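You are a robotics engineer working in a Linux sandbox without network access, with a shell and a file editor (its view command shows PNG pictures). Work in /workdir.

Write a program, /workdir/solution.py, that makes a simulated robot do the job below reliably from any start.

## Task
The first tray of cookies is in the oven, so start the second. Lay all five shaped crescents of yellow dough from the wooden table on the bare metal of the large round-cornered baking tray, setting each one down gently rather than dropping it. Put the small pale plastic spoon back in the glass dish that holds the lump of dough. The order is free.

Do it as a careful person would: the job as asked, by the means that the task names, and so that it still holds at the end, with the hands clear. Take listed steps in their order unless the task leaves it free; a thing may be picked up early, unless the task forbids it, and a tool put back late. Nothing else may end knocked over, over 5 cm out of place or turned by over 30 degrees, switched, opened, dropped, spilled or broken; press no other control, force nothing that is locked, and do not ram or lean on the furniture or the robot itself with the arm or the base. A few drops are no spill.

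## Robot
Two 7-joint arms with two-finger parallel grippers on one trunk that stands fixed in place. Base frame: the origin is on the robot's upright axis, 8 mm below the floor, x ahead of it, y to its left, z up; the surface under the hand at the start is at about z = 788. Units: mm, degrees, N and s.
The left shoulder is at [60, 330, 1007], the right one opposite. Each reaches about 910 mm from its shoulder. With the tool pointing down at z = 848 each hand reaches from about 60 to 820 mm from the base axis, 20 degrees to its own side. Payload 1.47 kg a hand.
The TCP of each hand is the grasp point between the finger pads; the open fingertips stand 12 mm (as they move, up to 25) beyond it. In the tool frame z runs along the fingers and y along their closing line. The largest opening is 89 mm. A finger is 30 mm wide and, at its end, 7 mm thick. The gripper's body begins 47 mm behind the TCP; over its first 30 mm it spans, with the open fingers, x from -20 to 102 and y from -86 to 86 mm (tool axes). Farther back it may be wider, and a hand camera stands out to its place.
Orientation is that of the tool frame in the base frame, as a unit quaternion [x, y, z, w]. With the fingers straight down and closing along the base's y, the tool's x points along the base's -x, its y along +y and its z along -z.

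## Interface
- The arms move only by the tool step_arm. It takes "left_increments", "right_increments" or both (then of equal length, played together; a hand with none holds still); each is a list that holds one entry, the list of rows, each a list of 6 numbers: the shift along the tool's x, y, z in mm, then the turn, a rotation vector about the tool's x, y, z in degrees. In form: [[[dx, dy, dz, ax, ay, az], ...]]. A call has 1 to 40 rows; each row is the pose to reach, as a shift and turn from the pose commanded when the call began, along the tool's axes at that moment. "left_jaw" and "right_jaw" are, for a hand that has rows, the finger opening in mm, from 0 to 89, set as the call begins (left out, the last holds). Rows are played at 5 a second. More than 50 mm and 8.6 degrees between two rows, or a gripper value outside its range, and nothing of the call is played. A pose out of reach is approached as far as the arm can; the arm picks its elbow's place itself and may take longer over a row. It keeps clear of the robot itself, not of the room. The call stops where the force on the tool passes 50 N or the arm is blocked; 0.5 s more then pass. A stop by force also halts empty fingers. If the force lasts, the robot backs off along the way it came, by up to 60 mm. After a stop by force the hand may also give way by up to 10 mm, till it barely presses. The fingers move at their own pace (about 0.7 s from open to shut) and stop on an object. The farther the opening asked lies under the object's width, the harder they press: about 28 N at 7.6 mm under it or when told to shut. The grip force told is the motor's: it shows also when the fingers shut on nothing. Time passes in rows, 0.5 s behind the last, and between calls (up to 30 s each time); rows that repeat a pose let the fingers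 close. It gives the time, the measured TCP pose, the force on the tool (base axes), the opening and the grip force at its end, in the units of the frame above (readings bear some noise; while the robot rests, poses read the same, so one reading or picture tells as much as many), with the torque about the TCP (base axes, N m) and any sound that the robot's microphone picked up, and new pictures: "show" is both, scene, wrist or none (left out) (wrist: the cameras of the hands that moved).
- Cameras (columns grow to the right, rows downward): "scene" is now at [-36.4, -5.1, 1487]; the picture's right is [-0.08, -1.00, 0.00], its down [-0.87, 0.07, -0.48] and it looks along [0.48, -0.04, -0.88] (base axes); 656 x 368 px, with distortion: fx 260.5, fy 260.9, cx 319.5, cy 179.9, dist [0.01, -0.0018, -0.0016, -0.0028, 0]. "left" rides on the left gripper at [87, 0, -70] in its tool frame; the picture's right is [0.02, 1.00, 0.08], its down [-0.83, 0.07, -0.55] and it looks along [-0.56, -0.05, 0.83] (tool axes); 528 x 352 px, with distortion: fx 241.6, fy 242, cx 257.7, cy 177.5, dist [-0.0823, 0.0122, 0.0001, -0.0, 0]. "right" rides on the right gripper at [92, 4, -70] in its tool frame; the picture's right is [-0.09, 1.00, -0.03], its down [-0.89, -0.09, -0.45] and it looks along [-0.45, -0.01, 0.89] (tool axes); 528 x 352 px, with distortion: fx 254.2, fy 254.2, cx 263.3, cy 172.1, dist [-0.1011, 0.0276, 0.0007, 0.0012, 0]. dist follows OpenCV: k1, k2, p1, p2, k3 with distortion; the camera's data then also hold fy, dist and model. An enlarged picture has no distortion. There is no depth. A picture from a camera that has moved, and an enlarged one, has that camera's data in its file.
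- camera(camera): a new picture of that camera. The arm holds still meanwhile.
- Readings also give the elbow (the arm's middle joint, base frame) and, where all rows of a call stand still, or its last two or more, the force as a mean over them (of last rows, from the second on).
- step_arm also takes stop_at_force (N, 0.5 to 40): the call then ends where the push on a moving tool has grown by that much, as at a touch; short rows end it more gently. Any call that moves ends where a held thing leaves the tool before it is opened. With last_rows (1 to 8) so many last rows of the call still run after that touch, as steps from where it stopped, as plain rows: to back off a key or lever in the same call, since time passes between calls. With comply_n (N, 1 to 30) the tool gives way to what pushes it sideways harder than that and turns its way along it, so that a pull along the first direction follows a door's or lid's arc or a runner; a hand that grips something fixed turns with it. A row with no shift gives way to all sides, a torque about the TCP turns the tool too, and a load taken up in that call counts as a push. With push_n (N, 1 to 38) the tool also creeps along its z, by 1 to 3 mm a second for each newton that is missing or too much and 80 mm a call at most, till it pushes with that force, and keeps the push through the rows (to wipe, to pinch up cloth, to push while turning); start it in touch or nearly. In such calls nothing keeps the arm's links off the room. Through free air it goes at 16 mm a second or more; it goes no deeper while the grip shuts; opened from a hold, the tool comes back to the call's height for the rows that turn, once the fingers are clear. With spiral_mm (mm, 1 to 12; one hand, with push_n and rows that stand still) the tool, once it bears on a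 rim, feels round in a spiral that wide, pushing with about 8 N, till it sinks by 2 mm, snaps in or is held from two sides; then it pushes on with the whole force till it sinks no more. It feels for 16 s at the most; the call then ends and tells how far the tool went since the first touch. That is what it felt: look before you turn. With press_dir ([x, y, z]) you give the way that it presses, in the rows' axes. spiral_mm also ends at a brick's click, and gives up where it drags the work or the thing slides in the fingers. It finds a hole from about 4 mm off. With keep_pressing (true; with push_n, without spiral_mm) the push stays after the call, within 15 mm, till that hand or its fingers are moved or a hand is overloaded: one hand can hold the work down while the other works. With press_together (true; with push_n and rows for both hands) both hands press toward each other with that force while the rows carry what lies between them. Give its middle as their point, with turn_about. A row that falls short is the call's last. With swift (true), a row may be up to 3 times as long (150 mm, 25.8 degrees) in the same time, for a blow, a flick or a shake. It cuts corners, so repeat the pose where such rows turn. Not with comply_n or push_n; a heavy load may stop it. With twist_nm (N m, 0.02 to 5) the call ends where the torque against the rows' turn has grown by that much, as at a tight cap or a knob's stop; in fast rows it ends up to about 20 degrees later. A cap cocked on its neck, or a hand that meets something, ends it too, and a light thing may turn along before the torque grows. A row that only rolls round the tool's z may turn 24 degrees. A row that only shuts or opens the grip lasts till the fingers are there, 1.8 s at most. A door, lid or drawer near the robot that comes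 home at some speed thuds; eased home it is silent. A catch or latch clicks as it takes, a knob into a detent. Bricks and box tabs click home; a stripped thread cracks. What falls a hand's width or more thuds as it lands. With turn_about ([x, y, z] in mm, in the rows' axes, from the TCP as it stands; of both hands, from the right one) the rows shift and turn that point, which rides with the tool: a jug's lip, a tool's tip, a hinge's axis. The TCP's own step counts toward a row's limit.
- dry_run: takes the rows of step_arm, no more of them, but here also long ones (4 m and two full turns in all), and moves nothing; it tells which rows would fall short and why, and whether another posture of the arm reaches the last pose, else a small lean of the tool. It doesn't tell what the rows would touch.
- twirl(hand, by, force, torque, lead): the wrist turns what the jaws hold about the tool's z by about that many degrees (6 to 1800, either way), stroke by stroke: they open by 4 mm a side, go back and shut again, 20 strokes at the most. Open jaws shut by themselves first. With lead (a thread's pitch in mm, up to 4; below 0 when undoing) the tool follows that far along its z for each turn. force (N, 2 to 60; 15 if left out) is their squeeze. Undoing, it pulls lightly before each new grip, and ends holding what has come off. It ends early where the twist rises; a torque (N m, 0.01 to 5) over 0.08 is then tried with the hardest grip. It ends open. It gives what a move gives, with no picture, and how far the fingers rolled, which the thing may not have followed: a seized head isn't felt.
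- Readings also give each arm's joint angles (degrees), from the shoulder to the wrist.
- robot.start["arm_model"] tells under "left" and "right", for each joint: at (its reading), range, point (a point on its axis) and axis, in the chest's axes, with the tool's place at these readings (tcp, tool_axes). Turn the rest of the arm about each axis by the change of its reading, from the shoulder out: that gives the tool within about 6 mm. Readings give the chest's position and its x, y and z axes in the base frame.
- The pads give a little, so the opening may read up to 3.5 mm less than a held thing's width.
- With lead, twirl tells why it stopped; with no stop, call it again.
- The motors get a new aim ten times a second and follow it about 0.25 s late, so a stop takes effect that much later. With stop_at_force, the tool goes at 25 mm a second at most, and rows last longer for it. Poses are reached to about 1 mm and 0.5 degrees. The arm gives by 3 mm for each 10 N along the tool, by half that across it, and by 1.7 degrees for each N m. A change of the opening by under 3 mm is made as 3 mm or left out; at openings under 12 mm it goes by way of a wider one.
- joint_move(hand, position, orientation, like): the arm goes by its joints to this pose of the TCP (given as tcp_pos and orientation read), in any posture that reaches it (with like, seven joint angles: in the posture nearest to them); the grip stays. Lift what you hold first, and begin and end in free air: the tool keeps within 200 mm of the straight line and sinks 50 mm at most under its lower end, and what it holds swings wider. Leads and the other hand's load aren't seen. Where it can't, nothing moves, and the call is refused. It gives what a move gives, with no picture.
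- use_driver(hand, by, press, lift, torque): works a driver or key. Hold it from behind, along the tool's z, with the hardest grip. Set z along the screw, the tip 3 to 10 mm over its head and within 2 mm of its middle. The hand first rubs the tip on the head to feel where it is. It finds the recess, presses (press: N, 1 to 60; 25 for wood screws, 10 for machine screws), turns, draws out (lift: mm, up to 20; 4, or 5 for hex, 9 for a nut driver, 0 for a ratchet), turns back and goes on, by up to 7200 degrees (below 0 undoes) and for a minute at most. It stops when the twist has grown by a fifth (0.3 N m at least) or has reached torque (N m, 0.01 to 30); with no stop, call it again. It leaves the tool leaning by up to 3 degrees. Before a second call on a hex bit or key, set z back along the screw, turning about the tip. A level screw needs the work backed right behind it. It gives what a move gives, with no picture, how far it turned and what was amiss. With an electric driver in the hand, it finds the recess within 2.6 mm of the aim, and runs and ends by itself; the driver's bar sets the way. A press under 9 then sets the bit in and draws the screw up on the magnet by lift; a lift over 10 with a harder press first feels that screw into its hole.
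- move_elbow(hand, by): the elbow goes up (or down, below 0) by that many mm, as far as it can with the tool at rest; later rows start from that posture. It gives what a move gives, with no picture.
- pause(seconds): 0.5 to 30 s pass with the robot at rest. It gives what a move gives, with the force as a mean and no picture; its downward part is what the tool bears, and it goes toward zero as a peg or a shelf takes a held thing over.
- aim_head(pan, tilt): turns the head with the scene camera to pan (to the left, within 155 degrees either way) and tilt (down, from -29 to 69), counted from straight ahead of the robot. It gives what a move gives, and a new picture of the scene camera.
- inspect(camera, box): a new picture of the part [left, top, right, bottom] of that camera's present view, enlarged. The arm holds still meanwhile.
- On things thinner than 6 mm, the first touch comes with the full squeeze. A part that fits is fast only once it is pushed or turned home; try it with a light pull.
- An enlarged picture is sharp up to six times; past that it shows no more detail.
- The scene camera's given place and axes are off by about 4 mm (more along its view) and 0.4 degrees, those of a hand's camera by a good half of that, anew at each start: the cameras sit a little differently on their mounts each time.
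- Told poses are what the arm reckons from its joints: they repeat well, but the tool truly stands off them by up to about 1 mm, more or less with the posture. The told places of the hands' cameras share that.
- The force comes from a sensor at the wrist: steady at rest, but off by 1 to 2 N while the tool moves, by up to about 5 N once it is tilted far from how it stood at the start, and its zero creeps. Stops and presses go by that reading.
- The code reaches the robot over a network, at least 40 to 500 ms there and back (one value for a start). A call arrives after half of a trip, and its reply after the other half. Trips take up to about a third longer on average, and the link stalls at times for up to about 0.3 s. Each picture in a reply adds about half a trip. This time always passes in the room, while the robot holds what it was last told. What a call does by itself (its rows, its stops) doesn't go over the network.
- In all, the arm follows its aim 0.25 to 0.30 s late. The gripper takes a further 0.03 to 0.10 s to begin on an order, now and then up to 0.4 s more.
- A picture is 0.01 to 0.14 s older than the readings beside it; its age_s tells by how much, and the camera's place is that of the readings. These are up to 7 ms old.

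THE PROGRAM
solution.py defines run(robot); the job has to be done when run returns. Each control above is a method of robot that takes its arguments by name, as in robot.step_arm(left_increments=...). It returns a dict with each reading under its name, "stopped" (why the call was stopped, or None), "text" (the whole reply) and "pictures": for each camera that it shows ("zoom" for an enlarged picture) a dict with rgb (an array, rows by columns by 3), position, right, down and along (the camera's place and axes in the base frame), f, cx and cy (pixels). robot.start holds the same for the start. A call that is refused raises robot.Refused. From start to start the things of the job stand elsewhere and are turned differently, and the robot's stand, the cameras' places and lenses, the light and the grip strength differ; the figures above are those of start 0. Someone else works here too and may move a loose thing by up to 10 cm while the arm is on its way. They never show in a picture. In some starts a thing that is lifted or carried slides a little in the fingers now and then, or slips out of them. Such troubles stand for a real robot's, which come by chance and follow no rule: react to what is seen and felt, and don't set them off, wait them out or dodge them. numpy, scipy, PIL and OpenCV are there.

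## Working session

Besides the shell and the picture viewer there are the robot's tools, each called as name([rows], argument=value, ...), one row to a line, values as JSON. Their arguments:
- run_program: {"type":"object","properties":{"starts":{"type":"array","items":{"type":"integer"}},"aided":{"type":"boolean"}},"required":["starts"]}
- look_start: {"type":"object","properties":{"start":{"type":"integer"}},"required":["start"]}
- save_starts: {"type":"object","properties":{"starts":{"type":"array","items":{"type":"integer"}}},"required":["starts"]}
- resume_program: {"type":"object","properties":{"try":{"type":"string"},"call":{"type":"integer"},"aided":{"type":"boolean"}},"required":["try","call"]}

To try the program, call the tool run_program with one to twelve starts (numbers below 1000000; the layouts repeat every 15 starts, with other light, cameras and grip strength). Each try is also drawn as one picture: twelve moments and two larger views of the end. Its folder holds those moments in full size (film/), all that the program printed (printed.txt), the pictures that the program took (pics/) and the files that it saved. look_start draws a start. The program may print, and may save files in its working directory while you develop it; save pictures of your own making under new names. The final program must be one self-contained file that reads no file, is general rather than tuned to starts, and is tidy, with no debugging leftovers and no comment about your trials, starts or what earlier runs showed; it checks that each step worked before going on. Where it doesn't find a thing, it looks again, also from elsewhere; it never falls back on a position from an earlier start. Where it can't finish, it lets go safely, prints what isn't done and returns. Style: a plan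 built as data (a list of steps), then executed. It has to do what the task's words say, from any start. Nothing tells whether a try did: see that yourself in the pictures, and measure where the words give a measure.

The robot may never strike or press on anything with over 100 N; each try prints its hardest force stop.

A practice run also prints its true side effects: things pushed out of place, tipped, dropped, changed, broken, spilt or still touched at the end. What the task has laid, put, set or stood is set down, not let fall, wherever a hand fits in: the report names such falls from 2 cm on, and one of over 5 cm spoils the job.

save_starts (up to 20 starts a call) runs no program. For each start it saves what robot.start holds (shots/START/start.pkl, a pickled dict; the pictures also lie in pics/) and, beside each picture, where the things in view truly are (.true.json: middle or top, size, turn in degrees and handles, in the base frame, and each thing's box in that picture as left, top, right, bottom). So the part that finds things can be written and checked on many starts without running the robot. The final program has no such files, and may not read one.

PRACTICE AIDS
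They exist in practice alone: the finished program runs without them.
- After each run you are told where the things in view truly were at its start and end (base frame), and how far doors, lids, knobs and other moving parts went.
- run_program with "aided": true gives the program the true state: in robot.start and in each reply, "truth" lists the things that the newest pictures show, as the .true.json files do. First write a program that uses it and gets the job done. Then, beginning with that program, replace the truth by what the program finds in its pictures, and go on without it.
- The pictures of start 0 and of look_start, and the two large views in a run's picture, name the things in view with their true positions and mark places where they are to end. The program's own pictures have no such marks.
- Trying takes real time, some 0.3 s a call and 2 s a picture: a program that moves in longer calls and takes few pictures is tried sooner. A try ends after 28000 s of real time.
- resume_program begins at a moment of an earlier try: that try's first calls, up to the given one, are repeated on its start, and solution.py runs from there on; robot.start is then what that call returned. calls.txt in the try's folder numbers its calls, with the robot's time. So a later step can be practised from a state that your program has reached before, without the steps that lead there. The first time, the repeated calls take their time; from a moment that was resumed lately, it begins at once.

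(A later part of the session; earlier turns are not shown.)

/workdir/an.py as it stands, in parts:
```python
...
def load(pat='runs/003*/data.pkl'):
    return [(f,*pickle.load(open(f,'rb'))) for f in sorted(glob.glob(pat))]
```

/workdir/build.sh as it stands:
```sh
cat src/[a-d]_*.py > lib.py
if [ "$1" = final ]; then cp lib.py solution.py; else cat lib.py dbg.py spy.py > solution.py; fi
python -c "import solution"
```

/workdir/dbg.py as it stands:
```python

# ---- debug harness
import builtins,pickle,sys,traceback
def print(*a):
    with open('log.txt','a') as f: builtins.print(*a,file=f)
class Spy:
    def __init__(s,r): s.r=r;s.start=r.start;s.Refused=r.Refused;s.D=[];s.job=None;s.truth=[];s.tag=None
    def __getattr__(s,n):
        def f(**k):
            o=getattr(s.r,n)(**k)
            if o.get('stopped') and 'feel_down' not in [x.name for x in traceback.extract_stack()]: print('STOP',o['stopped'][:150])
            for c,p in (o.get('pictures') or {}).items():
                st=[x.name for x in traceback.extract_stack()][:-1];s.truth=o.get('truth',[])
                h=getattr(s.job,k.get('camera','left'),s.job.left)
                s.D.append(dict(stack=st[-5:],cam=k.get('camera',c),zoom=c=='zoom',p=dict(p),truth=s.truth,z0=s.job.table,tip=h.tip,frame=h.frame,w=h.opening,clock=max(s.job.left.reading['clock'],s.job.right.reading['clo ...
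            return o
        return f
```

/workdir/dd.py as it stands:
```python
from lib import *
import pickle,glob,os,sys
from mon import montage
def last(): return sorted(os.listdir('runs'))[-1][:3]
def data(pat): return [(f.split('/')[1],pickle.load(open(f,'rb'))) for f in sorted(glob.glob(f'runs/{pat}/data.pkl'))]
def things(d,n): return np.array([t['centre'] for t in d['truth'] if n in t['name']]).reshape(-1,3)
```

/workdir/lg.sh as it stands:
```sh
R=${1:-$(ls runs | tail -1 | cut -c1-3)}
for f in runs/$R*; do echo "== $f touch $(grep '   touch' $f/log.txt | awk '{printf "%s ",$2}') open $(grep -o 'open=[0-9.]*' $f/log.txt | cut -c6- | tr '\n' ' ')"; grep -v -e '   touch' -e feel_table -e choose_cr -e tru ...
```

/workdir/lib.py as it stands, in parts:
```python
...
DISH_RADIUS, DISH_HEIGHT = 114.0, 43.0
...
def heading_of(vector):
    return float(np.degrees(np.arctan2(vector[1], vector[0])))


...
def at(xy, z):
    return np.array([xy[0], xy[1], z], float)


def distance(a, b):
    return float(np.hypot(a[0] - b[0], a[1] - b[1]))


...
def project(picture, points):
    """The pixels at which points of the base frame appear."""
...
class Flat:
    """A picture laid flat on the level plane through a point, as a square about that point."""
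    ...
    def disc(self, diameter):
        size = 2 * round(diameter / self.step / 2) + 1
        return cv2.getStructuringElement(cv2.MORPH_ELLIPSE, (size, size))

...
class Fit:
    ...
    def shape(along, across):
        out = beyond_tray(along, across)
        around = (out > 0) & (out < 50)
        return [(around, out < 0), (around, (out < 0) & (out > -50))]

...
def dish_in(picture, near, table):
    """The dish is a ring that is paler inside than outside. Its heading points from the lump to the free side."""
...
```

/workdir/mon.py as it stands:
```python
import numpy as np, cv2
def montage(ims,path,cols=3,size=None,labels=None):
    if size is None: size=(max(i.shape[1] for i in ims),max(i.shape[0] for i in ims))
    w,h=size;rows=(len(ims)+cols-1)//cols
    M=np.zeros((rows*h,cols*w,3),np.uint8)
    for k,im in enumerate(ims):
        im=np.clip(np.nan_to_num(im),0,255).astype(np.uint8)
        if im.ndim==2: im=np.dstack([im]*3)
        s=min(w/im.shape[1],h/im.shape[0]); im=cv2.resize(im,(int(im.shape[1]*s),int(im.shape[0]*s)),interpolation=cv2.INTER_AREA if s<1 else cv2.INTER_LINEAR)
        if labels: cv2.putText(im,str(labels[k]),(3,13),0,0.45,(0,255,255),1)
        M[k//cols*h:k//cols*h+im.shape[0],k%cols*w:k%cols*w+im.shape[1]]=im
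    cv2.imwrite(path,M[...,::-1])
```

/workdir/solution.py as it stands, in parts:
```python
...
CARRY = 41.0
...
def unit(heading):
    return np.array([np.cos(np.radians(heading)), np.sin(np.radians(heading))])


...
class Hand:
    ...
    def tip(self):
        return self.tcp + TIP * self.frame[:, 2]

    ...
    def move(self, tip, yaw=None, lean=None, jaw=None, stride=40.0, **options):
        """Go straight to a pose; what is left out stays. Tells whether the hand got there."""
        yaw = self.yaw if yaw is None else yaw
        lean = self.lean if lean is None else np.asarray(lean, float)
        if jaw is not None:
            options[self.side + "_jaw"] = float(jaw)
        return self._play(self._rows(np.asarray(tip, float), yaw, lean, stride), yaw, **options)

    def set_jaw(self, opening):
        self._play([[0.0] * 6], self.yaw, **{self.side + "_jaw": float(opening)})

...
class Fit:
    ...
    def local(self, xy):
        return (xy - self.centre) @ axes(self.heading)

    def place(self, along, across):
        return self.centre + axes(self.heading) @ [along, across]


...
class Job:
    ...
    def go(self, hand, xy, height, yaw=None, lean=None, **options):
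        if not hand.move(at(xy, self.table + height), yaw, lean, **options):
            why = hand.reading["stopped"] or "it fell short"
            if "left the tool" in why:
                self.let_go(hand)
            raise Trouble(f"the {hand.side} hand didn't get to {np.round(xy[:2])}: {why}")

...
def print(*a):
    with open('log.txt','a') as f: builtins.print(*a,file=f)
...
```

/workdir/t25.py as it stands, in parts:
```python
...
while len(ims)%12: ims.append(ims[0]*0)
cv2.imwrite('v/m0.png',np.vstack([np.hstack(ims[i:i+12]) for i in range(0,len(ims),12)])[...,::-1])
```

run_program(starts=[65,64,13,71,12], aided=true)

```text
start 65: the program ran to its end; ended at 365 s after 242 calls; force stops 0; side effects: none; picture: runs/027_start65/film.png
truly, at the start (base frame, mm): dough crescent middle [537.0, 269.0, 777.0]; round-cornered baking tray middle [578.0, -32.0, 787.0], turned -82.0 degrees; dough crescent middle [541.0, 327.0, 777.0]; dough crescent middle [676.0, 320.0, 777.0]; dough crescent middle [743.0, 244.0, 777.0]; dough crescent middle [296.0, 300.0, 777.0]; plastic spoon middle [345.0, -408.0, 773.0], turned 136.0 degrees; glass dish middle [599.0, -432.0, 793.0], turned -44.0 degrees; dough bit middle [590.0, -407.0, 780.0]; dough bit middle [564.0, -429.0, 781.0]
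truly, at the end (base frame, mm): dough crescent middle [651.0, 29.0, 780.0]; round-cornered baking tray middle [578.0, -32.0, 787.0], turned -82.0 degrees; dough crescent middle [607.0, 53.0, 780.0]; dough crescent middle [403.0, 5.0, 780.0]; dough crescent middle [470.0, 15.0, 780.0]; dough crescent middle [547.0, 43.0, 780.0]; plastic spoon middle [572.0, -425.0, 785.0], turned -112.0 degrees; glass dish middle [599.0, -432.0, 793.0], turned -44.0 degrees; dough bit middle [564.0, -429.0, 781.0]; dough lump middle [621.0, -445.0, 791.0]; dough bit middle [590.0, -407.0, 780.0]; mixer speed slider middle [713.0, -681.0, 926.0], slid to 0.0 (shut 0.0, open 24.0); hand mixer middle [684.0, -687.0, 847.0], turned -81.0 degrees
truly, parts that move: mixer speed slider slides from 0 (shut) to 24 (open) mm: 0 at the start, 0 to 0 on the way, 0 at the end; left mixer spindle turns from 0 (shut) to 360 (open) degrees: 0 at the start, 0 to 0 on the way, 0 at the end

start 64: the program ran to its end; ended at 366 s after 222 calls; force stops 0; side effects: none; picture: runs/027_start64/film.png
truly, at the start (base frame, mm): dough crescent middle [536.0, 338.0, 778.0]; round-cornered baking tray middle [467.0, -20.0, 788.0], turned -84.0 degrees; dough crescent middle [659.0, 301.0, 778.0]; dough crescent middle [602.0, 314.0, 778.0]; dough crescent middle [437.0, 321.0, 778.0]; dough crescent middle [264.0, 331.0, 778.0]; plastic spoon middle [222.0, -521.0, 775.0], turned 69.0 degrees; glass dish middle [549.0, -471.0, 794.0], turned -124.0 degrees
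truly, at the end (base frame, mm): dough crescent middle [489.0, 44.0, 782.0]; round-cornered baking tray middle [467.0, -20.0, 788.0], turned -84.0 degrees; dough crescent middle [426.0, 36.0, 781.0]; dough crescent middle [365.0, 27.0, 781.0]; dough crescent middle [554.0, 52.0, 781.0]; dough crescent middle [301.0, 22.0, 782.0]; plastic spoon middle [555.0, -444.0, 786.0], turned 167.0 degrees; glass dish middle [549.0, -471.0, 794.0], turned -124.0 degrees; mixer speed slider middle [610.0, -704.0, 927.0], slid to 0.0 (shut 0.0, open 24.0); dough lump middle [540.0, -494.0, 792.0]; dough bit middle [547.0, -436.0, 783.0]; dough bit middle [573.0, -458.0, 782.0]; hand mixer middle [581.0, -706.0, 848.0], turned -88.0 degrees
truly, parts that move: mixer speed slider slides from 0 (shut) to 24 (open) mm: 0 at the start, 0 to 0 on the way, 0 at the end

start 13: the program ran to its end; ended at 461 s after 259 calls; force stops 0; side effects: none; picture: runs/027_start13/film.png
truly, at the start (base frame, mm): dough crescent middle [562.0, 162.0, 793.0]; round-cornered baking tray middle [594.0, -132.0, 802.0], turned -92.0 degrees; dough crescent middle [460.0, 231.0, 793.0]; dough crescent middle [812.0, 135.0, 793.0]; dough crescent middle [764.0, 198.0, 793.0]; dough crescent middle [329.0, 169.0, 793.0]; plastic spoon middle [288.0, -369.0, 789.0], turned -33.0 degrees; glass dish middle [662.0, -554.0, 809.0], turned -57.0 degrees
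truly, at the end (base frame, mm): dough crescent middle [560.0, -87.0, 796.0]; round-cornered baking tray middle [594.0, -132.0, 802.0], turned -92.0 degrees; dough crescent middle [620.0, -40.0, 797.0]; dough crescent middle [560.0, -141.0, 796.0]; dough crescent middle [433.0, -30.0, 798.0]; dough crescent middle [499.0, -66.0, 796.0]; plastic spoon middle [634.0, -527.0, 804.0], turned 57.0 degrees; glass dish middle [662.0, -554.0, 809.0], turned -57.0 degrees; dough bit middle [629.0, -543.0, 797.0]; dough bit middle [660.0, -528.0, 796.0]; dough lump middle [680.0, -572.0, 807.0]; mixer speed slider middle [609.0, -795.0, 941.0], slid to 0.0 (shut 0.0, open 24.0)
truly, parts that move: mixer speed slider slides from 0 (shut) to 24 (open) mm: 0 at the start, 0 to 0 on the way, 0 at the end; left mixer spindle turns from 0 (shut) to 360 (open) degrees: 0 at the start, 0 to 0 on the way, 0 at the end

start 71: the program ran to its end; ended at 373 s after 229 calls; force stops 0; side effects: none; picture: runs/027_start71/film.png
truly, at the start (base frame, mm): dough crescent middle [344.0, 273.0, 795.0]; round-cornered baking tray middle [575.0, -103.0, 804.0], turned -94.0 degrees; dough crescent middle [542.0, 278.0, 795.0]; dough crescent middle [511.0, 151.0, 795.0]; dough crescent middle [628.0, 264.0, 795.0]; dough crescent middle [451.0, 277.0, 795.0]; plastic spoon middle [241.0, -375.0, 791.0], turned 44.0 degrees; glass dish middle [608.0, -498.0, 811.0], turned -108.0 degrees; dough bit middle [596.0, -465.0, 799.0]; dough bit middle [627.0, -480.0, 798.0]
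truly, at the end (base frame, mm): dough crescent middle [533.0, -132.0, 798.0]; round-cornered baking tray middle [575.0, -103.0, 804.0], turned -94.0 degrees; dough crescent middle [600.0, -69.0, 798.0]; dough crescent middle [485.0, -42.0, 798.0]; dough crescent middle [417.0, -38.0, 798.0]; dough crescent middle [544.0, -37.0, 798.0]; plastic spoon middle [609.0, -466.0, 804.0], turned 5.0 degrees; glass dish middle [608.0, -498.0, 811.0], turned -108.0 degrees; dough bit middle [596.0, -465.0, 799.0]; dough lump middle [606.0, -523.0, 809.0]; dough bit middle [627.0, -480.0, 798.0]; mixer speed slider middle [571.0, -766.0, 943.0], slid to 0.0 (shut 0.0, open 24.0); hand mixer middle [542.0, -765.0, 864.0], turned -93.0 degrees
truly, parts that move: mixer speed slider slides from 0 (shut) to 24 (open) mm: 0 at the start, 0 to 0 on the way, 0 at the end

start 12: the program ran to its end; ended at 467 s after 308 calls; force stops 0; side effects: none; picture: runs/027_start12/film.png
truly, at the start (base frame, mm): dough crescent middle [307.0, 320.0, 786.0]; round-cornered baking tray middle [600.0, -26.0, 795.0], turned -83.0 degrees; dough crescent middle [720.0, 263.0, 786.0]; dough crescent middle [533.0, 345.0, 786.0]; dough crescent middle [525.0, 270.0, 786.0]; dough crescent middle [258.0, 229.0, 786.0]; plastic spoon middle [339.0, -330.0, 782.0], turned -1.0 degrees; glass dish middle [618.0, -466.0, 802.0], turned -64.0 degrees
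truly, at the end (base frame, mm): dough crescent middle [518.0, -5.0, 790.0]; round-cornered baking tray middle [600.0, -26.0, 795.0], turned -83.0 degrees; dough crescent middle [615.0, 2.0, 789.0]; dough crescent middle [565.0, 30.0, 789.0]; dough crescent middle [688.0, 53.0, 789.0]; dough crescent middle [444.0, 50.0, 789.0]; plastic spoon middle [591.0, -438.0, 796.0], turned 50.0 degrees; glass dish middle [618.0, -466.0, 802.0], turned -64.0 degrees; dough bit middle [587.0, -450.0, 790.0]; mixer speed slider middle [721.0, -677.0, 934.0], slid to 0.0 (shut 0.0, open 24.0); dough lump middle [634.0, -485.0, 800.0]; dough bit middle [619.0, -439.0, 789.0]; hand mixer middle [692.0, -682.0, 855.0], turned -82.0 degrees
truly, parts that move: mixer speed slider slides from 0 (shut) to 24 (open) mm: 0 at the start, 0 to 0 on the way, 0 at the end
```

```bash
cd /workdir && sh build.sh; sh lg.sh
```

```text
== runs/027_start12 touch -1.7 -0.8 3.4 -0.9 3.4 -0.7 3.4 -0.7 3.3 -0.9 3.4 2.5 2.7 2.7 -0.3 19.8  open 20.3 21.1 21.1 20.3 22.1 11.2 
 1   [259] all_lie_flat False 
 1 STOP stopped in row 2 (left hand): the held thing left the tool; the commanded pose is now the measured one
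 1 see that the crescents lie flat: the left hand didn't get to [516.   4.]: stopped in row 2 (left hand): the held thing left the tool; the commanded pose is now the measur
 1   [294] all_lie_flat False 
 1   [312] nudge  
 1   [313] trace_pushed  edge=False c=[615.1   4.4] s=0.98
 1   [325] all_lie_flat False 
 1 see that the crescents lie flat: a look shows that it isn't done yet
 1   [340] all_lie_flat False 
 1 STOP stopped in row 3 (left hand): the held thing left the tool; the commanded pose is now the measured one
 1 see that the crescents lie flat: the left hand didn't get to [438.  49.]: stopped in row 3 (left hand): the held thing left the tool; the commanded pose is now the measur
 1   [381] all_lie_flat True 
 1   [457] all_lie_flat True 
 1 All done.
== runs/027_start13 touch 5.4 -1.2 3.1 -1.2 3.0 -1.2 3.3 2.8 -1.1 2.9 6.1 -0.4 0.3 3.2 -0.5 19.8  open 22.8 23.6 22.8 22.8 22.8 11.2 
 1   [219] nudge  
 1   [221] trace_pushed  edge=False c=[753.1 205.6] s=0.99
 1   [286] nudge  
 1   [289] trace_pushed  edge=True c=[742.1 153.4] s=0.85
 1   [309] nudge  
 1   [312] trace_pushed  edge=False c=[756.7 143.3] s=0.97
 1   [367] all_lie_flat True 
 1   [448] all_lie_flat True 
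 1 All done.
== runs/027_start64 touch -9.1 -1.3 3.5 -1.0 3.2 -0.8 3.1 -1.1 3.0 -1.4 3.1 -0.6 19.6  open 21.8 22.7 22.1 20.8 21.8 11.2 
 1   [276] all_lie_flat True 
 1   [355] all_lie_flat True 
 1 All done.
== runs/027_start65 touch -10.8 -0.8 3.3 -0.9 3.6 -1.1 3.6 -1.0 3.2 -0.6 3.5 2.8 -0.1 21.0  open 20.8 22.5 22.0 20.8 20.8 11.2 
 1   [246] all_lie_flat False 
 1   [264] nudge  
 1   [266] trace_pushed  edge=False c=[650.4  30.5] s=0.96
 1   [283] all_lie_flat True 
 1   [354] all_lie_flat True 
 1 All done.
== runs/027_start71 touch 7.2 -1.0 3.0 -0.9 3.1 -1.0 3.0 -0.9 3.2 -1.0 3.0 -0.2 19.8  open 22.8 22.1 18.8 22.1 21.6 10.8 
 1   [278] all_lie_flat True 
 1   [361] all_lie_flat True 
 1 All done.
```

```bash
cd /workdir && cat > ex15.py <<'E'

_n={}
_rng=None
def _after(name,when,fn):
    f=getattr(_Job,name);key=(name,when)
    def g(self,*a,**k):
        global _rng
        r=f(self,*a,**k);_n[key]=_n.get(key,0)+1
        if _rng is None: _rng=np.random.default_rng(int(abs(self.robot.start['left_tcp_pos'][0])*10))
        if _n[key]==when:
            d=_rng.uniform(35,100)*unit(_rng.uniform(0,360));print('INJECT',fn.__name__,d.round());fn(self,d)
        return r
    setattr(_Job,name,g)
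def cres(J,d): J.crescent.outline=J.crescent.outline+d
def tray(J,d): J.tray.centre=J.tray.centre+d;J.laid=[x+d for x in J.laid]
def spoon(J,d): J.spoon.centre=J.spoon.centre+d
def dish(J,d): J.dish.centre=J.dish.centre+d
def slip_at_rim(J,d):
    a,_=J.tray.local(J.left.tip[:2]);s=np.sign(_)
    xy=J.tray.place(np.clip(a,-150,100),s*(200+d[0]*0.3))
    J.go(J.left,xy,CARRY,stride=25);J.left.set_jaw(J.left.opening+12)
def slip_spoon(J,d):
    w=J.right.opening;J.right.move(J.right.tip+[25,0,0]);J.right.set_jaw(25);J.right.set_jaw(3)
_after('choose_crescent',1,cres);_after('choose_crescent',4,cres);_after('take_crescent',3,tray);_after('take_crescent',4,slip_at_rim)
_after('find_spoon',1,spoon);_after('take_spoon',1,slip_spoon);_after('take_spoon',2,dish)
E
sh build.sh; cat ex15.py >> solution.py; sed -i 's/head -14/head -30/' lg.sh
```

```text
(no output)
```

run_program(starts=[1,6,8,9,10], aided=true)

```text
start 1: the program ran to its end; ended at 1084 s after 528 calls; force stops 0; side effects: mixer was pushed out of place; picture: runs/028_start1/film.png
truly, at the start (base frame, mm): dough crescent middle [576.0, 409.0, 785.0]; round-cornered baking tray middle [613.0, 21.0, 794.0], turned 98.0 degrees; dough crescent middle [528.0, 388.0, 785.0]; dough crescent middle [455.0, 261.0, 785.0]; dough crescent middle [710.0, 428.0, 785.0]; dough crescent middle [472.0, 375.0, 785.0]; plastic spoon middle [416.0, -414.0, 781.0], turned -32.0 degrees; glass dish middle [748.0, -378.0, 801.0], turned 77.0 degrees
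truly, at the end (base frame, mm): dough crescent middle [613.0, 191.0, 789.0]; round-cornered baking tray middle [613.0, 23.0, 794.0], turned 98.0 degrees; dough crescent middle [696.0, 98.0, 788.0]; dough crescent middle [632.0, 90.0, 788.0]; dough crescent middle [566.0, 82.0, 788.0]; dough crescent middle [552.0, 176.0, 788.0]; plastic spoon middle [779.0, -344.0, 811.0], turned -43.0 degrees; glass dish middle [748.0, -378.0, 801.0], turned 77.0 degrees; mixer speed slider middle [716.0, -731.0, 933.0], slid to 0.0 (shut 0.0, open 24.0); dough bit middle [731.0, -399.0, 788.0]; dough lump middle [748.0, -353.0, 799.0]; dough bit middle [763.0, -410.0, 789.0]
truly, parts that move: mixer speed slider slides from 0 (shut) to 24 (open) mm: 0 at the start, 0 to 0 on the way, 0 at the end; left mixer spindle turns from 0 (shut) to 360 (open) degrees: 0 at the start, 0 to 0 on the way, 0 at the end

start 6: the program ran to its end; ended at 1167 s after 641 calls; force stops 0; side effects: none; picture: runs/028_start6/film.png
truly, at the start (base frame, mm): dough crescent middle [278.0, 282.0, 788.0]; round-cornered baking tray middle [567.0, -32.0, 797.0], turned -95.0 degrees; dough crescent middle [414.0, 237.0, 788.0]; dough crescent middle [763.0, 222.0, 788.0]; dough crescent middle [808.0, 346.0, 788.0]; dough crescent middle [347.0, 229.0, 788.0]; plastic spoon middle [413.0, -561.0, 784.0], turned 29.0 degrees; glass dish middle [658.0, -446.0, 804.0], turned -14.0 degrees; dough bit middle [638.0, -429.0, 791.0]; dough bit middle [626.0, -461.0, 792.0]; dough lump middle [683.0, -447.0, 802.0]
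truly, at the end (base frame, mm): dough crescent middle [460.0, -7.0, 792.0]; round-cornered baking tray middle [567.0, -32.0, 797.0], turned -95.0 degrees; dough crescent middle [664.0, 19.0, 791.0]; dough crescent middle [537.0, 36.0, 794.0]; dough crescent middle [553.0, 109.0, 792.0]; dough crescent middle [603.0, 39.0, 791.0]; plastic spoon middle [631.0, -455.0, 796.0], turned -82.0 degrees; glass dish middle [658.0, -446.0, 804.0], turned -14.0 degrees; mixer speed slider middle [634.0, -689.0, 936.0], slid to 0.0 (shut 0.0, open 24.0); dough bit middle [626.0, -461.0, 792.0]; dough bit middle [638.0, -429.0, 791.0]; dough lump middle [683.0, -447.0, 802.0]; hand mixer middle [605.0, -691.0, 857.0], turned -88.0 degrees
truly, parts that move: mixer speed slider slides from 0 (shut) to 24 (open) mm: 0 at the start, 0 to 0 on the way, 0 at the end

start 8: the program ran to its end; ended at 480 s after 316 calls; force stops 0; side effects: none; picture: runs/028_start8/film.png
truly, at the start (base frame, mm): dough crescent middle [467.0, 244.0, 778.0]; round-cornered baking tray middle [637.0, -124.0, 788.0], turned -90.0 degrees; dough crescent middle [585.0, 166.0, 778.0]; dough crescent middle [791.0, 165.0, 778.0]; dough crescent middle [787.0, 216.0, 778.0]; dough crescent middle [445.0, 183.0, 778.0]; plastic spoon middle [400.0, -514.0, 775.0], turned 50.0 degrees; glass dish middle [649.0, -492.0, 794.0], turned 16.0 degrees; dough bit middle [622.0, -486.0, 782.0]; dough lump middle [671.0, -479.0, 792.0]; dough bit middle [628.0, -520.0, 783.0]
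truly, at the end (base frame, mm): dough crescent middle [556.0, -74.0, 783.0]; round-cornered baking tray middle [637.0, -124.0, 788.0], turned -90.0 degrees; dough crescent middle [607.0, -60.0, 781.0]; dough crescent middle [477.0, -58.0, 781.0]; dough crescent middle [441.0, -154.0, 781.0]; dough crescent middle [506.0, 35.0, 783.0]; plastic spoon middle [627.0, -509.0, 786.0], turned -52.0 degrees; glass dish middle [649.0, -492.0, 794.0], turned 16.0 degrees; dough bit middle [622.0, -486.0, 782.0]; dough lump middle [671.0, -479.0, 792.0]; dough bit middle [628.0, -520.0, 783.0]; mixer speed slider middle [678.0, -785.0, 927.0], slid to 0.0 (shut 0.0, open 24.0)
truly, parts that move: mixer speed slider slides from 0 (shut) to 24 (open) mm: 0 at the start, 0 to 0 on the way, 0 at the end

start 9: the program ran to its end; ended at 902 s after 460 calls; force stops 0; side effects: none; picture: runs/028_start9/film.png
truly, at the start (base frame, mm): dough crescent middle [525.0, 248.0, 788.0]; round-cornered baking tray middle [596.0, -155.0, 797.0], turned -92.0 degrees; dough crescent middle [626.0, 170.0, 788.0]; dough crescent middle [812.0, 116.0, 788.0]; dough crescent middle [666.0, 84.0, 788.0]; dough crescent middle [354.0, 193.0, 788.0]; plastic spoon middle [335.0, -653.0, 784.0], turned 92.0 degrees; glass dish middle [560.0, -520.0, 804.0], turned -101.0 degrees; dough bit middle [545.0, -488.0, 792.0]
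truly, at the end (base frame, mm): dough crescent middle [495.0, -91.0, 791.0]; round-cornered baking tray middle [596.0, -155.0, 797.0], turned -92.0 degrees; dough crescent middle [559.0, -93.0, 791.0]; dough crescent middle [430.0, -86.0, 791.0]; dough crescent middle [454.0, -142.0, 791.0]; dough crescent middle [432.0, 29.0, 796.0]; plastic spoon middle [594.0, -550.0, 818.0], turned -133.0 degrees; glass dish middle [560.0, -520.0, 804.0], turned -101.0 degrees; dough bit middle [545.0, -488.0, 792.0]; dough lump middle [561.0, -545.0, 802.0]; dough bit middle [577.0, -499.0, 791.0]; mixer speed slider middle [612.0, -818.0, 936.0], slid to 0.0 (shut 0.0, open 24.0)
truly, parts that move: mixer speed slider slides from 0 (shut) to 24 (open) mm: 0 at the start, 0 to 0 on the way, 0 at the end; left mixer spindle turns from 0 (shut) to 360 (open) degrees: 0 at the start, 0 to 0 on the way, 0 at the end

start 10: the program ran to its end; ended at 488 s after 317 calls; force stops 0; side effects: none; picture: runs/028_start10/film.png
truly, at the start (base frame, mm): dough crescent middle [360.0, 337.0, 794.0]; round-cornered baking tray middle [567.0, 30.0, 803.0], turned 95.0 degrees; dough crescent middle [544.0, 288.0, 794.0]; dough crescent middle [592.0, 338.0, 793.0]; dough crescent middle [733.0, 360.0, 794.0]; dough crescent middle [483.0, 390.0, 794.0]; plastic spoon middle [328.0, -541.0, 790.0], turned -68.0 degrees; glass dish middle [567.0, -366.0, 810.0], turned -66.0 degrees; dough bit middle [536.0, -349.0, 798.0]; dough bit middle [568.0, -339.0, 797.0]; dough lump middle [582.0, -386.0, 808.0]
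truly, at the end (base frame, mm): dough crescent middle [656.0, 100.0, 797.0]; round-cornered baking tray middle [567.0, 30.0, 803.0], turned 95.0 degrees; dough crescent middle [597.0, 93.0, 797.0]; dough crescent middle [402.0, 73.0, 796.0]; dough crescent middle [464.0, 99.0, 797.0]; dough crescent middle [512.0, 116.0, 797.0]; plastic spoon middle [600.0, -334.0, 817.0], turned -43.0 degrees; glass dish middle [567.0, -366.0, 810.0], turned -66.0 degrees; mixer speed slider middle [714.0, -606.0, 942.0], slid to 0.0 (shut 0.0, open 24.0); dough lump middle [582.0, -386.0, 807.0]; dough bit middle [536.0, -349.0, 798.0]; dough bit middle [568.0, -339.0, 797.0]; hand mixer middle [686.0, -612.0, 863.0], turned -79.0 degrees
truly, parts that move: mixer speed slider slides from 0 (shut) to 24 (open) mm: 0 at the start, 0 to 0 on the way, 0 at the end
```

```bash
cd /workdir && sh build.sh; sh lg.sh | cut -c1-150
```

```text
== runs/028_start1 touch -2.6 -1.1 2.9 -1.1 3.0 -1.2 2.9 -1.1 -1.1 2.9 -0.6 -0.8 -0.3 -0.5 -0.6 -0.7 -0.5 29.5  open 23.5 22.9 23.5 24.4 23.5 11.2 10.
 1 INJECT cres [ 83. -32.]
 1 true up the left hand's camera: the crescent no longer lies as it did
 1 INJECT cres [-88.  -9.]
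 1 lay crescent 2 on the tray: the crescent no longer lies as it did
 1 INJECT tray [-21.  96.]
 1 INJECT slip_at_rim [-40. -33.]
 1 lay crescent 4 on the tray: the crescent was lost on the way
 1   [378] all_lie_flat True 
 1 INJECT spoon [ 84. -34.]
 1 put the spoon in the glass dish: the spoon no longer lies as it did
 1 put the spoon in the glass dish: the spoon isn't between the fingers
 1 INJECT dish [37. 83.]
 4 put the spoon in the glass dish: the dish isn't under the spoon
 1   [806] all_lie_flat True 
 1 put the spoon in the glass dish: the dish isn't under the spoon
 5 put the spoon in the glass dish: the glass dish wasn't found
 1 Not done: put the spoon in the glass dish
== runs/028_start10 touch 5.7 -1.0 3.1 -1.0 3.2 -1.0 2.9 -0.8 -1.2 3.1 -0.3 3.4 -0.4 -0.5 30.9  open 24.8 24.8 24.8 24.0 22.0 18.8 11.2 11.2 
 1 INJECT cres [55. 17.]
 1 true up the left hand's camera: the crescent no longer lies as it did
 1 INJECT cres [61.  7.]
 1 lay crescent 2 on the tray: the crescent no longer lies as it did
 1 INJECT tray [45. 34.]
 1 INJECT slip_at_rim [ 79. -55.]
 1 lay crescent 4 on the tray: the crescent was lost on the way
 1   [335] all_lie_flat True 
 1 INJECT spoon [-22. -46.]
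 1 put the spoon in the glass dish: the spoon no longer lies as it did
 1 put the spoon in the glass dish: the spoon isn't between the fingers
 1 INJECT dish [-80. -36.]
 1   [478] all_lie_flat True 
 1 All done.
== runs/028_start6 touch 0.6 -1.1 3.0 -1.4 3.0 4.2 -0.9 3.0 2.4 -0.7 -0.2 3.1 -1.4 -0.4 3.1 2.6 2.5 2.5 2.5 2.6 2.5 -0.9 -0.7 22.3 2.5 2.2 2.5 2.5 2.6
 1 INJECT cres [-7. 53.]
 1 true up the left hand's camera: the crescent no longer lies as it did
 1 INJECT cres [-83. -26.]
 1 lay crescent 2 on the tray: the crescent no longer lies as it did
 1   [218] nudge  
 1   [220] trace_pushed  edge=False c=[756.9 344.1] s=0.97
 1 INJECT tray [ 6. 85.]
 1   [291] nudge  
 1   [293] trace_pushed  edge=False c=[757.3 216.9] s=0.98
 1 INJECT slip_at_rim [  1. -64.]
 1 lay crescent 4 on the tray: the crescent was lost on the way
 1 STOP stopped in row 5 (left hand): the force on the tool changed by as much as was asked; the commanded pose now lies on the row's line, as far alo
 1 lay crescent 4 on the tray: the left hand didn't get to [684. 182.]: stopped in row 5 (left hand): the force on the tool changed by as much as was 
 1 STOP stopped in row 5 (left hand): the force on the tool changed by as much as was asked; the commanded pose now lies on the row's line, as far alo
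 1 lay crescent 4 on the tray: the left hand didn't get to [684. 182.]: stopped in row 5 (left hand): the force on the tool changed by as much as was 
 1 lay crescent 5 on the tray: the crescent has stayed on the table
 1   [548] all_lie_flat False 
 1 STOP stopped in row 1 (left hand): the held thing left the tool; the commanded pose is now the measured one
 1 see that the crescents lie flat: the left hand didn't get to [452.  17.]: stopped in row 1 (left hand): the held thing left the tool; the commanded
 1   [584] all_lie_flat False 
 1 STOP stopped in row 2 (left hand): the held thing left the tool; the commanded pose is now the measured one
 1 see that the crescents lie flat: the left hand didn't get to [455.  -6.]: stopped in row 2 (left hand): the held thing left the tool; the commanded
 1   [620] all_lie_flat False 
 1 STOP stopped in row 3 (left hand): the held thing left the tool; the commanded pose is now the measured one
 1 see that the crescents lie flat: the left hand didn't get to [450. -27.]: stopped in row 3 (left hand): the held thing left the tool; the commanded
 1   [656] all_lie_flat False 
 1   [676] nudge  
 1   [678] trace_pushed  edge=True c=[454.3 -38.6] s=0.89
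 1   [685] all_lie_flat False 
 1 see that the crescents lie flat: a look shows that it isn't done yet
== runs/028_start8 touch -9.6 -1.2 2.9 -1.3 2.9 3.5 -1.1 3.1 -1.3 4.4 -1.0 3.2 0.0 -0.3 20.8  open 24.8 24.4 24.1 24.8 21.4 11.2 11.2 
 1 INJECT cres [37. -7.]
 1 true up the left hand's camera: the crescent no longer lies as it did
 1 INJECT cres [ 9. 70.]
 1 lay crescent 2 on the tray: the crescent no longer lies as it did
 1   [184] nudge  
 1   [185] trace_pushed  edge=False c=[751.1 220.8] s=0.98
 1 INJECT tray [-15. -68.]
 1 INJECT slip_at_rim [-85. -40.]
 1 lay crescent 4 on the tray: the crescent was lost on the way
 1   [290] nudge  
 1   [292] trace_pushed  edge=False c=[745.3 168.1] s=0.99
 1   [337] all_lie_flat True 
 1 INJECT spoon [  5. -40.]
 1 put the spoon in the glass dish: the spoon no longer lies as it did
 1 put the spoon in the glass dish: the spoon isn't between the fingers
 1 INJECT dish [-51.  78.]
 1   [470] all_lie_flat True 
 1 All done.
== runs/028_start9 touch 0.4 -1.4 2.7 -1.1 2.8 -1.4 2.8 -1.6 6.2 -1.2 2.8 -1.0 -1.0 32.0  open 24.1 24.8 24.8 24.1 22.6 11.1 11.1 
 1 INJECT cres [-91.  26.]
 1 true up the left hand's camera: the crescent no longer lies as it did
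 1 INJECT cres [-55.  61.]
 1 lay crescent 2 on the tray: the crescent no longer lies as it did
 1 INJECT tray [ 19. -51.]
 1 INJECT slip_at_rim [-50. -29.]
 1 lay crescent 4 on the tray: the crescent was lost on the way
 1   [325] nudge  
 1   [327] trace_pushed  edge=False c=[741.2 144. ] s=0.98
 1 STOP stopped in row 5 (left hand): the force on the tool changed by as much as was asked; the commanded pose now lies on the row's line, as far alo
 1 lay crescent 5 on the tray: the left hand didn't get to [434.  35.]: stopped in row 5 (left hand): the force on the tool changed by as much as was 
 1 STOP stopped in row 5 (left hand): the force on the tool changed by as much as was asked; the commanded pose now lies on the row's line, as far alo
 1 lay crescent 5 on the tray: the left hand didn't get to [433.  35.]: stopped in row 5 (left hand): the force on the tool changed by as much as was 
 1 STOP stopped in row 5 (left hand): the force on the tool changed by as much as was asked; the commanded pose now lies on the row's line, as far alo
 1 lay crescent 5 on the tray: the left hand didn't get to [433.  35.]: stopped in row 5 (left hand): the force on the tool changed by as much as was 
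 1 STOP stopped in row 5 (left hand): the force on the tool changed by as much as was asked; the commanded pose now lies on the row's line, as far alo
 1 lay crescent 5 on the tray: the left hand didn't get to [433.  35.]: stopped in row 5 (left hand): the force on the tool changed by as much as was 
 1 STOP stopped in row 5 (left hand): the force on the tool changed by as much as was asked; the commanded pose now lies on the row's line, as far alo
 1 lay crescent 5 on the tray: the left hand didn't get to [430.  28.]: stopped in row 5 (left hand): the force on the tool changed by as much as was 
 1 STOP stopped in row 5 (left hand): the force on the tool changed by as much as was asked; the commanded pose now lies on the row's line, as far alo
 1 lay crescent 5 on the tray: the left hand didn't get to [433.  36.]: stopped in row 5 (left hand): the force on the tool changed by as much as was 
 1 INJECT spoon [-6. 77.]
 1 put the spoon in the glass dish: the spoon no longer lies as it did
 1 put the spoon in the glass dish: the spoon isn't between the fingers
 1 INJECT dish [-19.  94.]
 1 STOP stopped in row 5 (left hand): the force on the tool changed by as much as was asked; the commanded pose now lies on the row's line, as far alo
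 1 lay crescent 5 on the tray: the left hand didn't get to [429.  26.]: stopped in row 5 (left hand): the force on the tool changed by as much as was 
 1 STOP stopped in row 5 (left hand): the force on the tool changed by as much as was asked; the commanded pose now lies on the row's line, as far alo
 1 lay crescent 5 on the tray: the left hand didn't get to [434.  35.]: stopped in row 5 (left hand): the force on the tool changed by as much as was 
 1 STOP stopped in row 5 (left hand): the force on the tool changed by as much as was asked; the commanded pose now lies on the row's line, as far alo
```

```bash
cd /workdir && grep -n -A60 'INJECT spoon' runs/028_start1/log.txt | cut -c1-190 | grep -v '   touch' | head -50
```

```text
36:INJECT spoon [ 84. -34.]
37-put the spoon in the glass dish: the spoon no longer lies as it did
38-  [423] spoon_is_in_dish False 
39-  [428] find_spoon  Fit(centre=array([ 416.5, -415. ]), heading=148.0, score=0.8804664015769958)
41-  [452] take_spoon  open=11.2
42-INJECT slip_spoon [-38. -62.]
43-put the spoon in the glass dish: the spoon isn't between the fingers
44-  [484] spoon_is_in_dish False 
45-  [489] find_spoon  Fit(centre=array([ 435.5, -420. ]), heading=132.0, score=0.9071741700172424)
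47-  [512] take_spoon  open=10.8
48-INJECT dish [37. 83.]
49-put the spoon in the glass dish: the dish isn't under the spoon
50-  [565] spoon_is_in_dish False 
51-  [570] find_spoon  Fit(centre=array([ 435. , -422.5]), heading=130.0, score=0.8954499959945679)
53-  [593] take_spoon  open=11.2
54-put the spoon in the glass dish: the dish isn't under the spoon
55-  [635] spoon_is_in_dish False 
56-  [639] find_spoon  Fit(centre=array([ 432.5, -423.5]), heading=130.0, score=0.8958653211593628)
58-  [661] take_spoon  open=11.2
59-put the spoon in the glass dish: the dish isn't under the spoon
60-  [708] spoon_is_in_dish False 
61-  [712] find_spoon  Fit(centre=array([ 430.5, -424.5]), heading=130.0, score=0.8973566293716431)
63-  [735] take_spoon  open=11.2
64-put the spoon in the glass dish: the dish isn't under the spoon
65-  [806] all_lie_flat True 
66-  [814] spoon_is_in_dish False 
67-  [819] find_spoon  Fit(centre=array([ 430., -425.]), heading=128.0, score=0.9218640327453613)
69-  [842] take_spoon  open=11.2
70-put the spoon in the glass dish: the dish isn't under the spoon
71-  [890] spoon_is_in_dish False 
72-  [894] find_spoon  Fit(centre=array([ 430., -426.]), heading=128.0, score=0.9132614135742188)
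74-  [918] take_spoon  open=11.2
75-  [930] bring_spoon_over_dish  
77-  [940] lay_spoon  
78-put the spoon in the glass dish: the glass dish wasn't found
79-put the spoon in the glass dish: the glass dish wasn't found
80-put the spoon in the glass dish: the glass dish wasn't found
81-put the spoon in the glass dish: the glass dish wasn't found
82-put the spoon in the glass dish: the glass dish wasn't found
83-Not done: put the spoon in the glass dish
```

View /workdir/runs/028_start1/film.png

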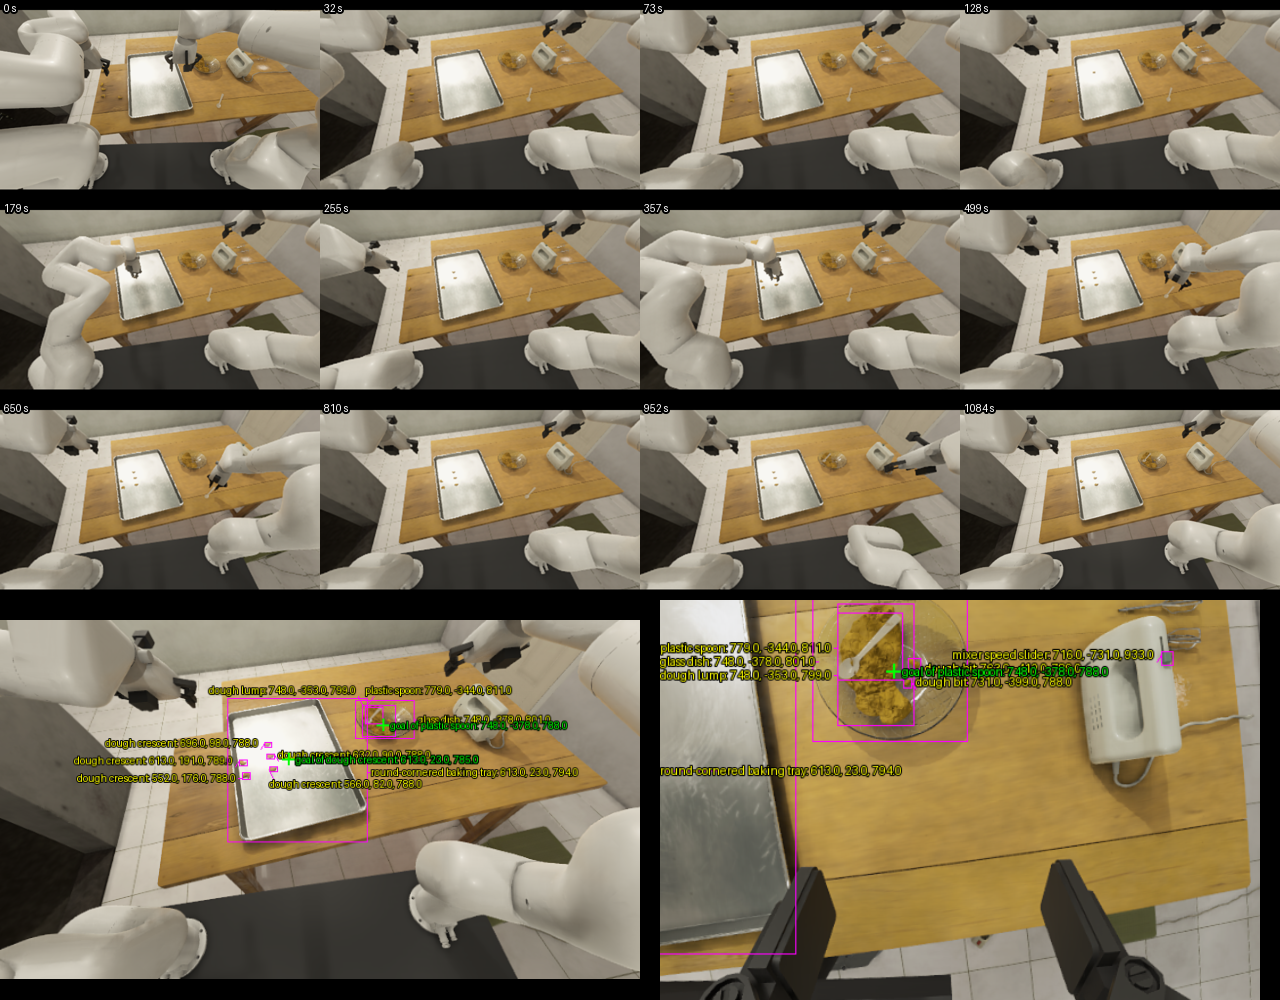

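```bash
cd /workdir && cat > t27.py <<'E'
from dd import *
ims=[]
for n,D in data(sys.argv[1]):
    true=None
    for i,e in enumerate(D):
        T=things(e,'glass');true=T[0] if len(T) else true
        if 'bring_spoon_over_dish' in e['stack']:
            p=e['p'];im=p['rgb'].copy()
            d=dish_in(p,true[:2],e['z0'])
            for c,col in ((true[:2],(0,255,0)),(d.centre,(255,0,0))):
                ring=np.array([at(c+DISH_RADIUS*unit(a),e['z0']+DISH_HEIGHT) for a in range(0,360,6)])
                for q in project(p,ring): cv2.circle(im,(int(np.clip(q[0],-999,999)),int(np.clip(q[1],-999,999))),2,col,-1)
            im=cv2.resize(im,None,fx=.56,fy=.56,interpolation=cv2.INTER_AREA)
            cv2.putText(im,f"{n[9:]} t{e['clock']:.0f} {e['tip'][:2].round()} y{heading_of(e['frame'][:,0]):.0f} s{d.score:.2f} h{d.heading:.0f}",(2,12),0,.4,(0,0,255),1)
            ims.append(im)
print(len(ims));ims=ims[:20]
while len(ims)%5: ims.append(ims[0]*0)
cv2.imwrite('v/m0.png',np.vstack([np.hstack(ims[i:i+5]) for i in range(0,len(ims),5)])[...,::-1])
E
python t27.py 028_start1
```

```text
18
```

View /workdir/v/m0.png

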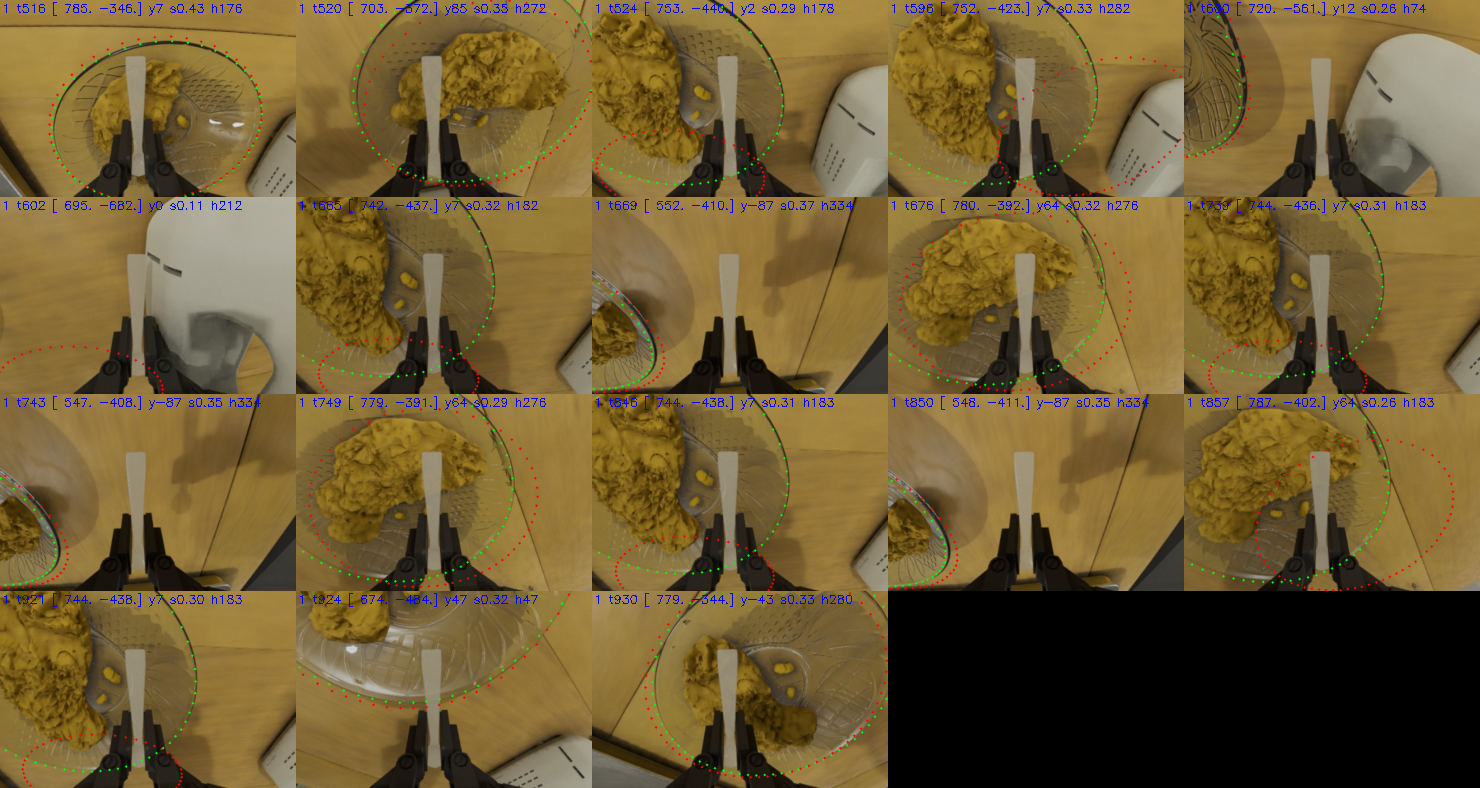

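```bash
cd /workdir && cat > t28.py <<'E'
from dd import *
def like(c,before,now,table,h=25,R=1.0):
    old,new=(Flat(p,at(c,table+h),DISH_RADIUS,2.0) for p in (before,now))
    shown=(np.linalg.norm(old.xy-c,axis=-1)<R*DISH_RADIUS)&(cv2.erode(new.yellow,new.disc(10))>0.45*np.percentile(new.yellow,98))
    return np.corrcoef(old.yellow[shown],new.yellow[shown])[0,1] if shown.sum()>50 else 0
if not os.path.exists('pairs.pkl'):
    P=[];F=[]
    for n,D in sum((data(r+'_*') for r in ('017','021','023','027','028')),[]):
        for i,e in enumerate(D):
            if 'find_dish' in e['stack']: f=e;F.append((n,i,e))
            if 'spoon_is_in_dish' in e['stack'] and e['zoom']: top=e
            if 'bring_spoon_over_dish' in e['stack']:
                p=top['p'];Pp=p['position'];ray=p['along']+p['right']*(p['rgb'].shape[1]/2-p['cx'])/p['f']+p['down']*(p['rgb'].shape[0]/2-p['cy'])/p['f']
                pt=Pp+ray*(e['z0']+43-Pp[2])/ray[2];d=dish_in(f['p'],pt[:2],e['z0'])
                if distance(e['tip'],d.centre)<75: P.append((n,d.centre,top['p'],e['p'],e['z0']))
    pickle.dump((P,F),open('pairs.pkl','wb'))
P,F=pickle.load(open('pairs.pkl','rb'));print(len(P),len(F))
if __name__=='__main__':
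  for h,R in ((20,1),(28,1),(28,.85)):
    for s in (0,15,30,50,80):
        v=[]
        for n,c,b,now,z in P:
            for a in (range(0,360,90) if s else [0]):
                d=s*unit(a+20);v.append(like(c+d,{**b,'position':b['position']+at(d,0)},now,z,h,R))
        print(h,R,s,np.percentile(v,[0,5,25,50,75,95,100]).round(2))
E
python t28.py
```

```text
44 146
20 1 0 [0.34 0.72 0.78 0.82 0.85 0.89 0.9 ]
20 1 15 [0.05 0.45 0.61 0.68 0.73 0.8  0.85]
20 1 30 [-0.19  0.14  0.34  0.5   0.58  0.71  0.78]
20 1 50 [-0.27 -0.2   0.01  0.35  0.46  0.65  0.76]
20 1 80 [-0.65 -0.59 -0.22  0.07  0.3   0.57  0.67]
28 1 0 [0.19 0.73 0.81 0.84 0.89 0.91 0.93]
28 1 15 [-0.07  0.42  0.6   0.7   0.77  0.83  0.88]
28 1 30 [-0.24  0.08  0.31  0.52  0.61  0.68  0.78]
28 1 50 [-0.38 -0.29  0.01  0.37  0.46  0.6   0.72]
28 1 80 [-0.7  -0.6  -0.19  0.04  0.27  0.51  0.68]
28 0.85 0 [0.08 0.71 0.76 0.84 0.88 0.92 0.94]
28 0.85 15 [-0.09  0.26  0.55  0.68  0.75  0.84  0.87]
28 0.85 30 [-0.26 -0.09  0.22  0.47  0.61  0.72  0.84]
28 0.85 50 [-0.53 -0.44 -0.12  0.38  0.52  0.64  0.75]
28 0.85 80 [-0.84 -0.75 -0.24  0.02  0.33  0.59  0.79]
```

```bash
cd /workdir && cat > t29.py <<'E'
from t28 import *
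R=sorted([(like(c,b,now,z,28),k) for k,(n,c,b,now,z) in enumerate(P)])
print([(round(v,2),P[k][0]) for v,k in R[:8]])
rows=[[],[]]
for v,k in R[:7]:
    n,c,b,now,z=P[k]
    for r,p in zip(rows,(b,now)):
        f=Flat(p,at(c,z+28),DISH_RADIUS,1.2);r.append(np.uint8(f.rgb))
cv2.imwrite('v/m0.png',np.vstack([np.hstack(r) for r in rows])[...,::-1])
E
python t29.py
```

```text
44 146
[(np.float64(0.19), '027_start64'), (np.float64(0.21), '023_start64'), (np.float64(0.72), '028_start1'), (np.float64(0.76), '028_start1'), (np.float64(0.77), '028_start1'), (np.float64(0.77), '028_start1'), (np.float64(0.78), '028_start1'), (np.float64(0.78), '028_start1')]
```

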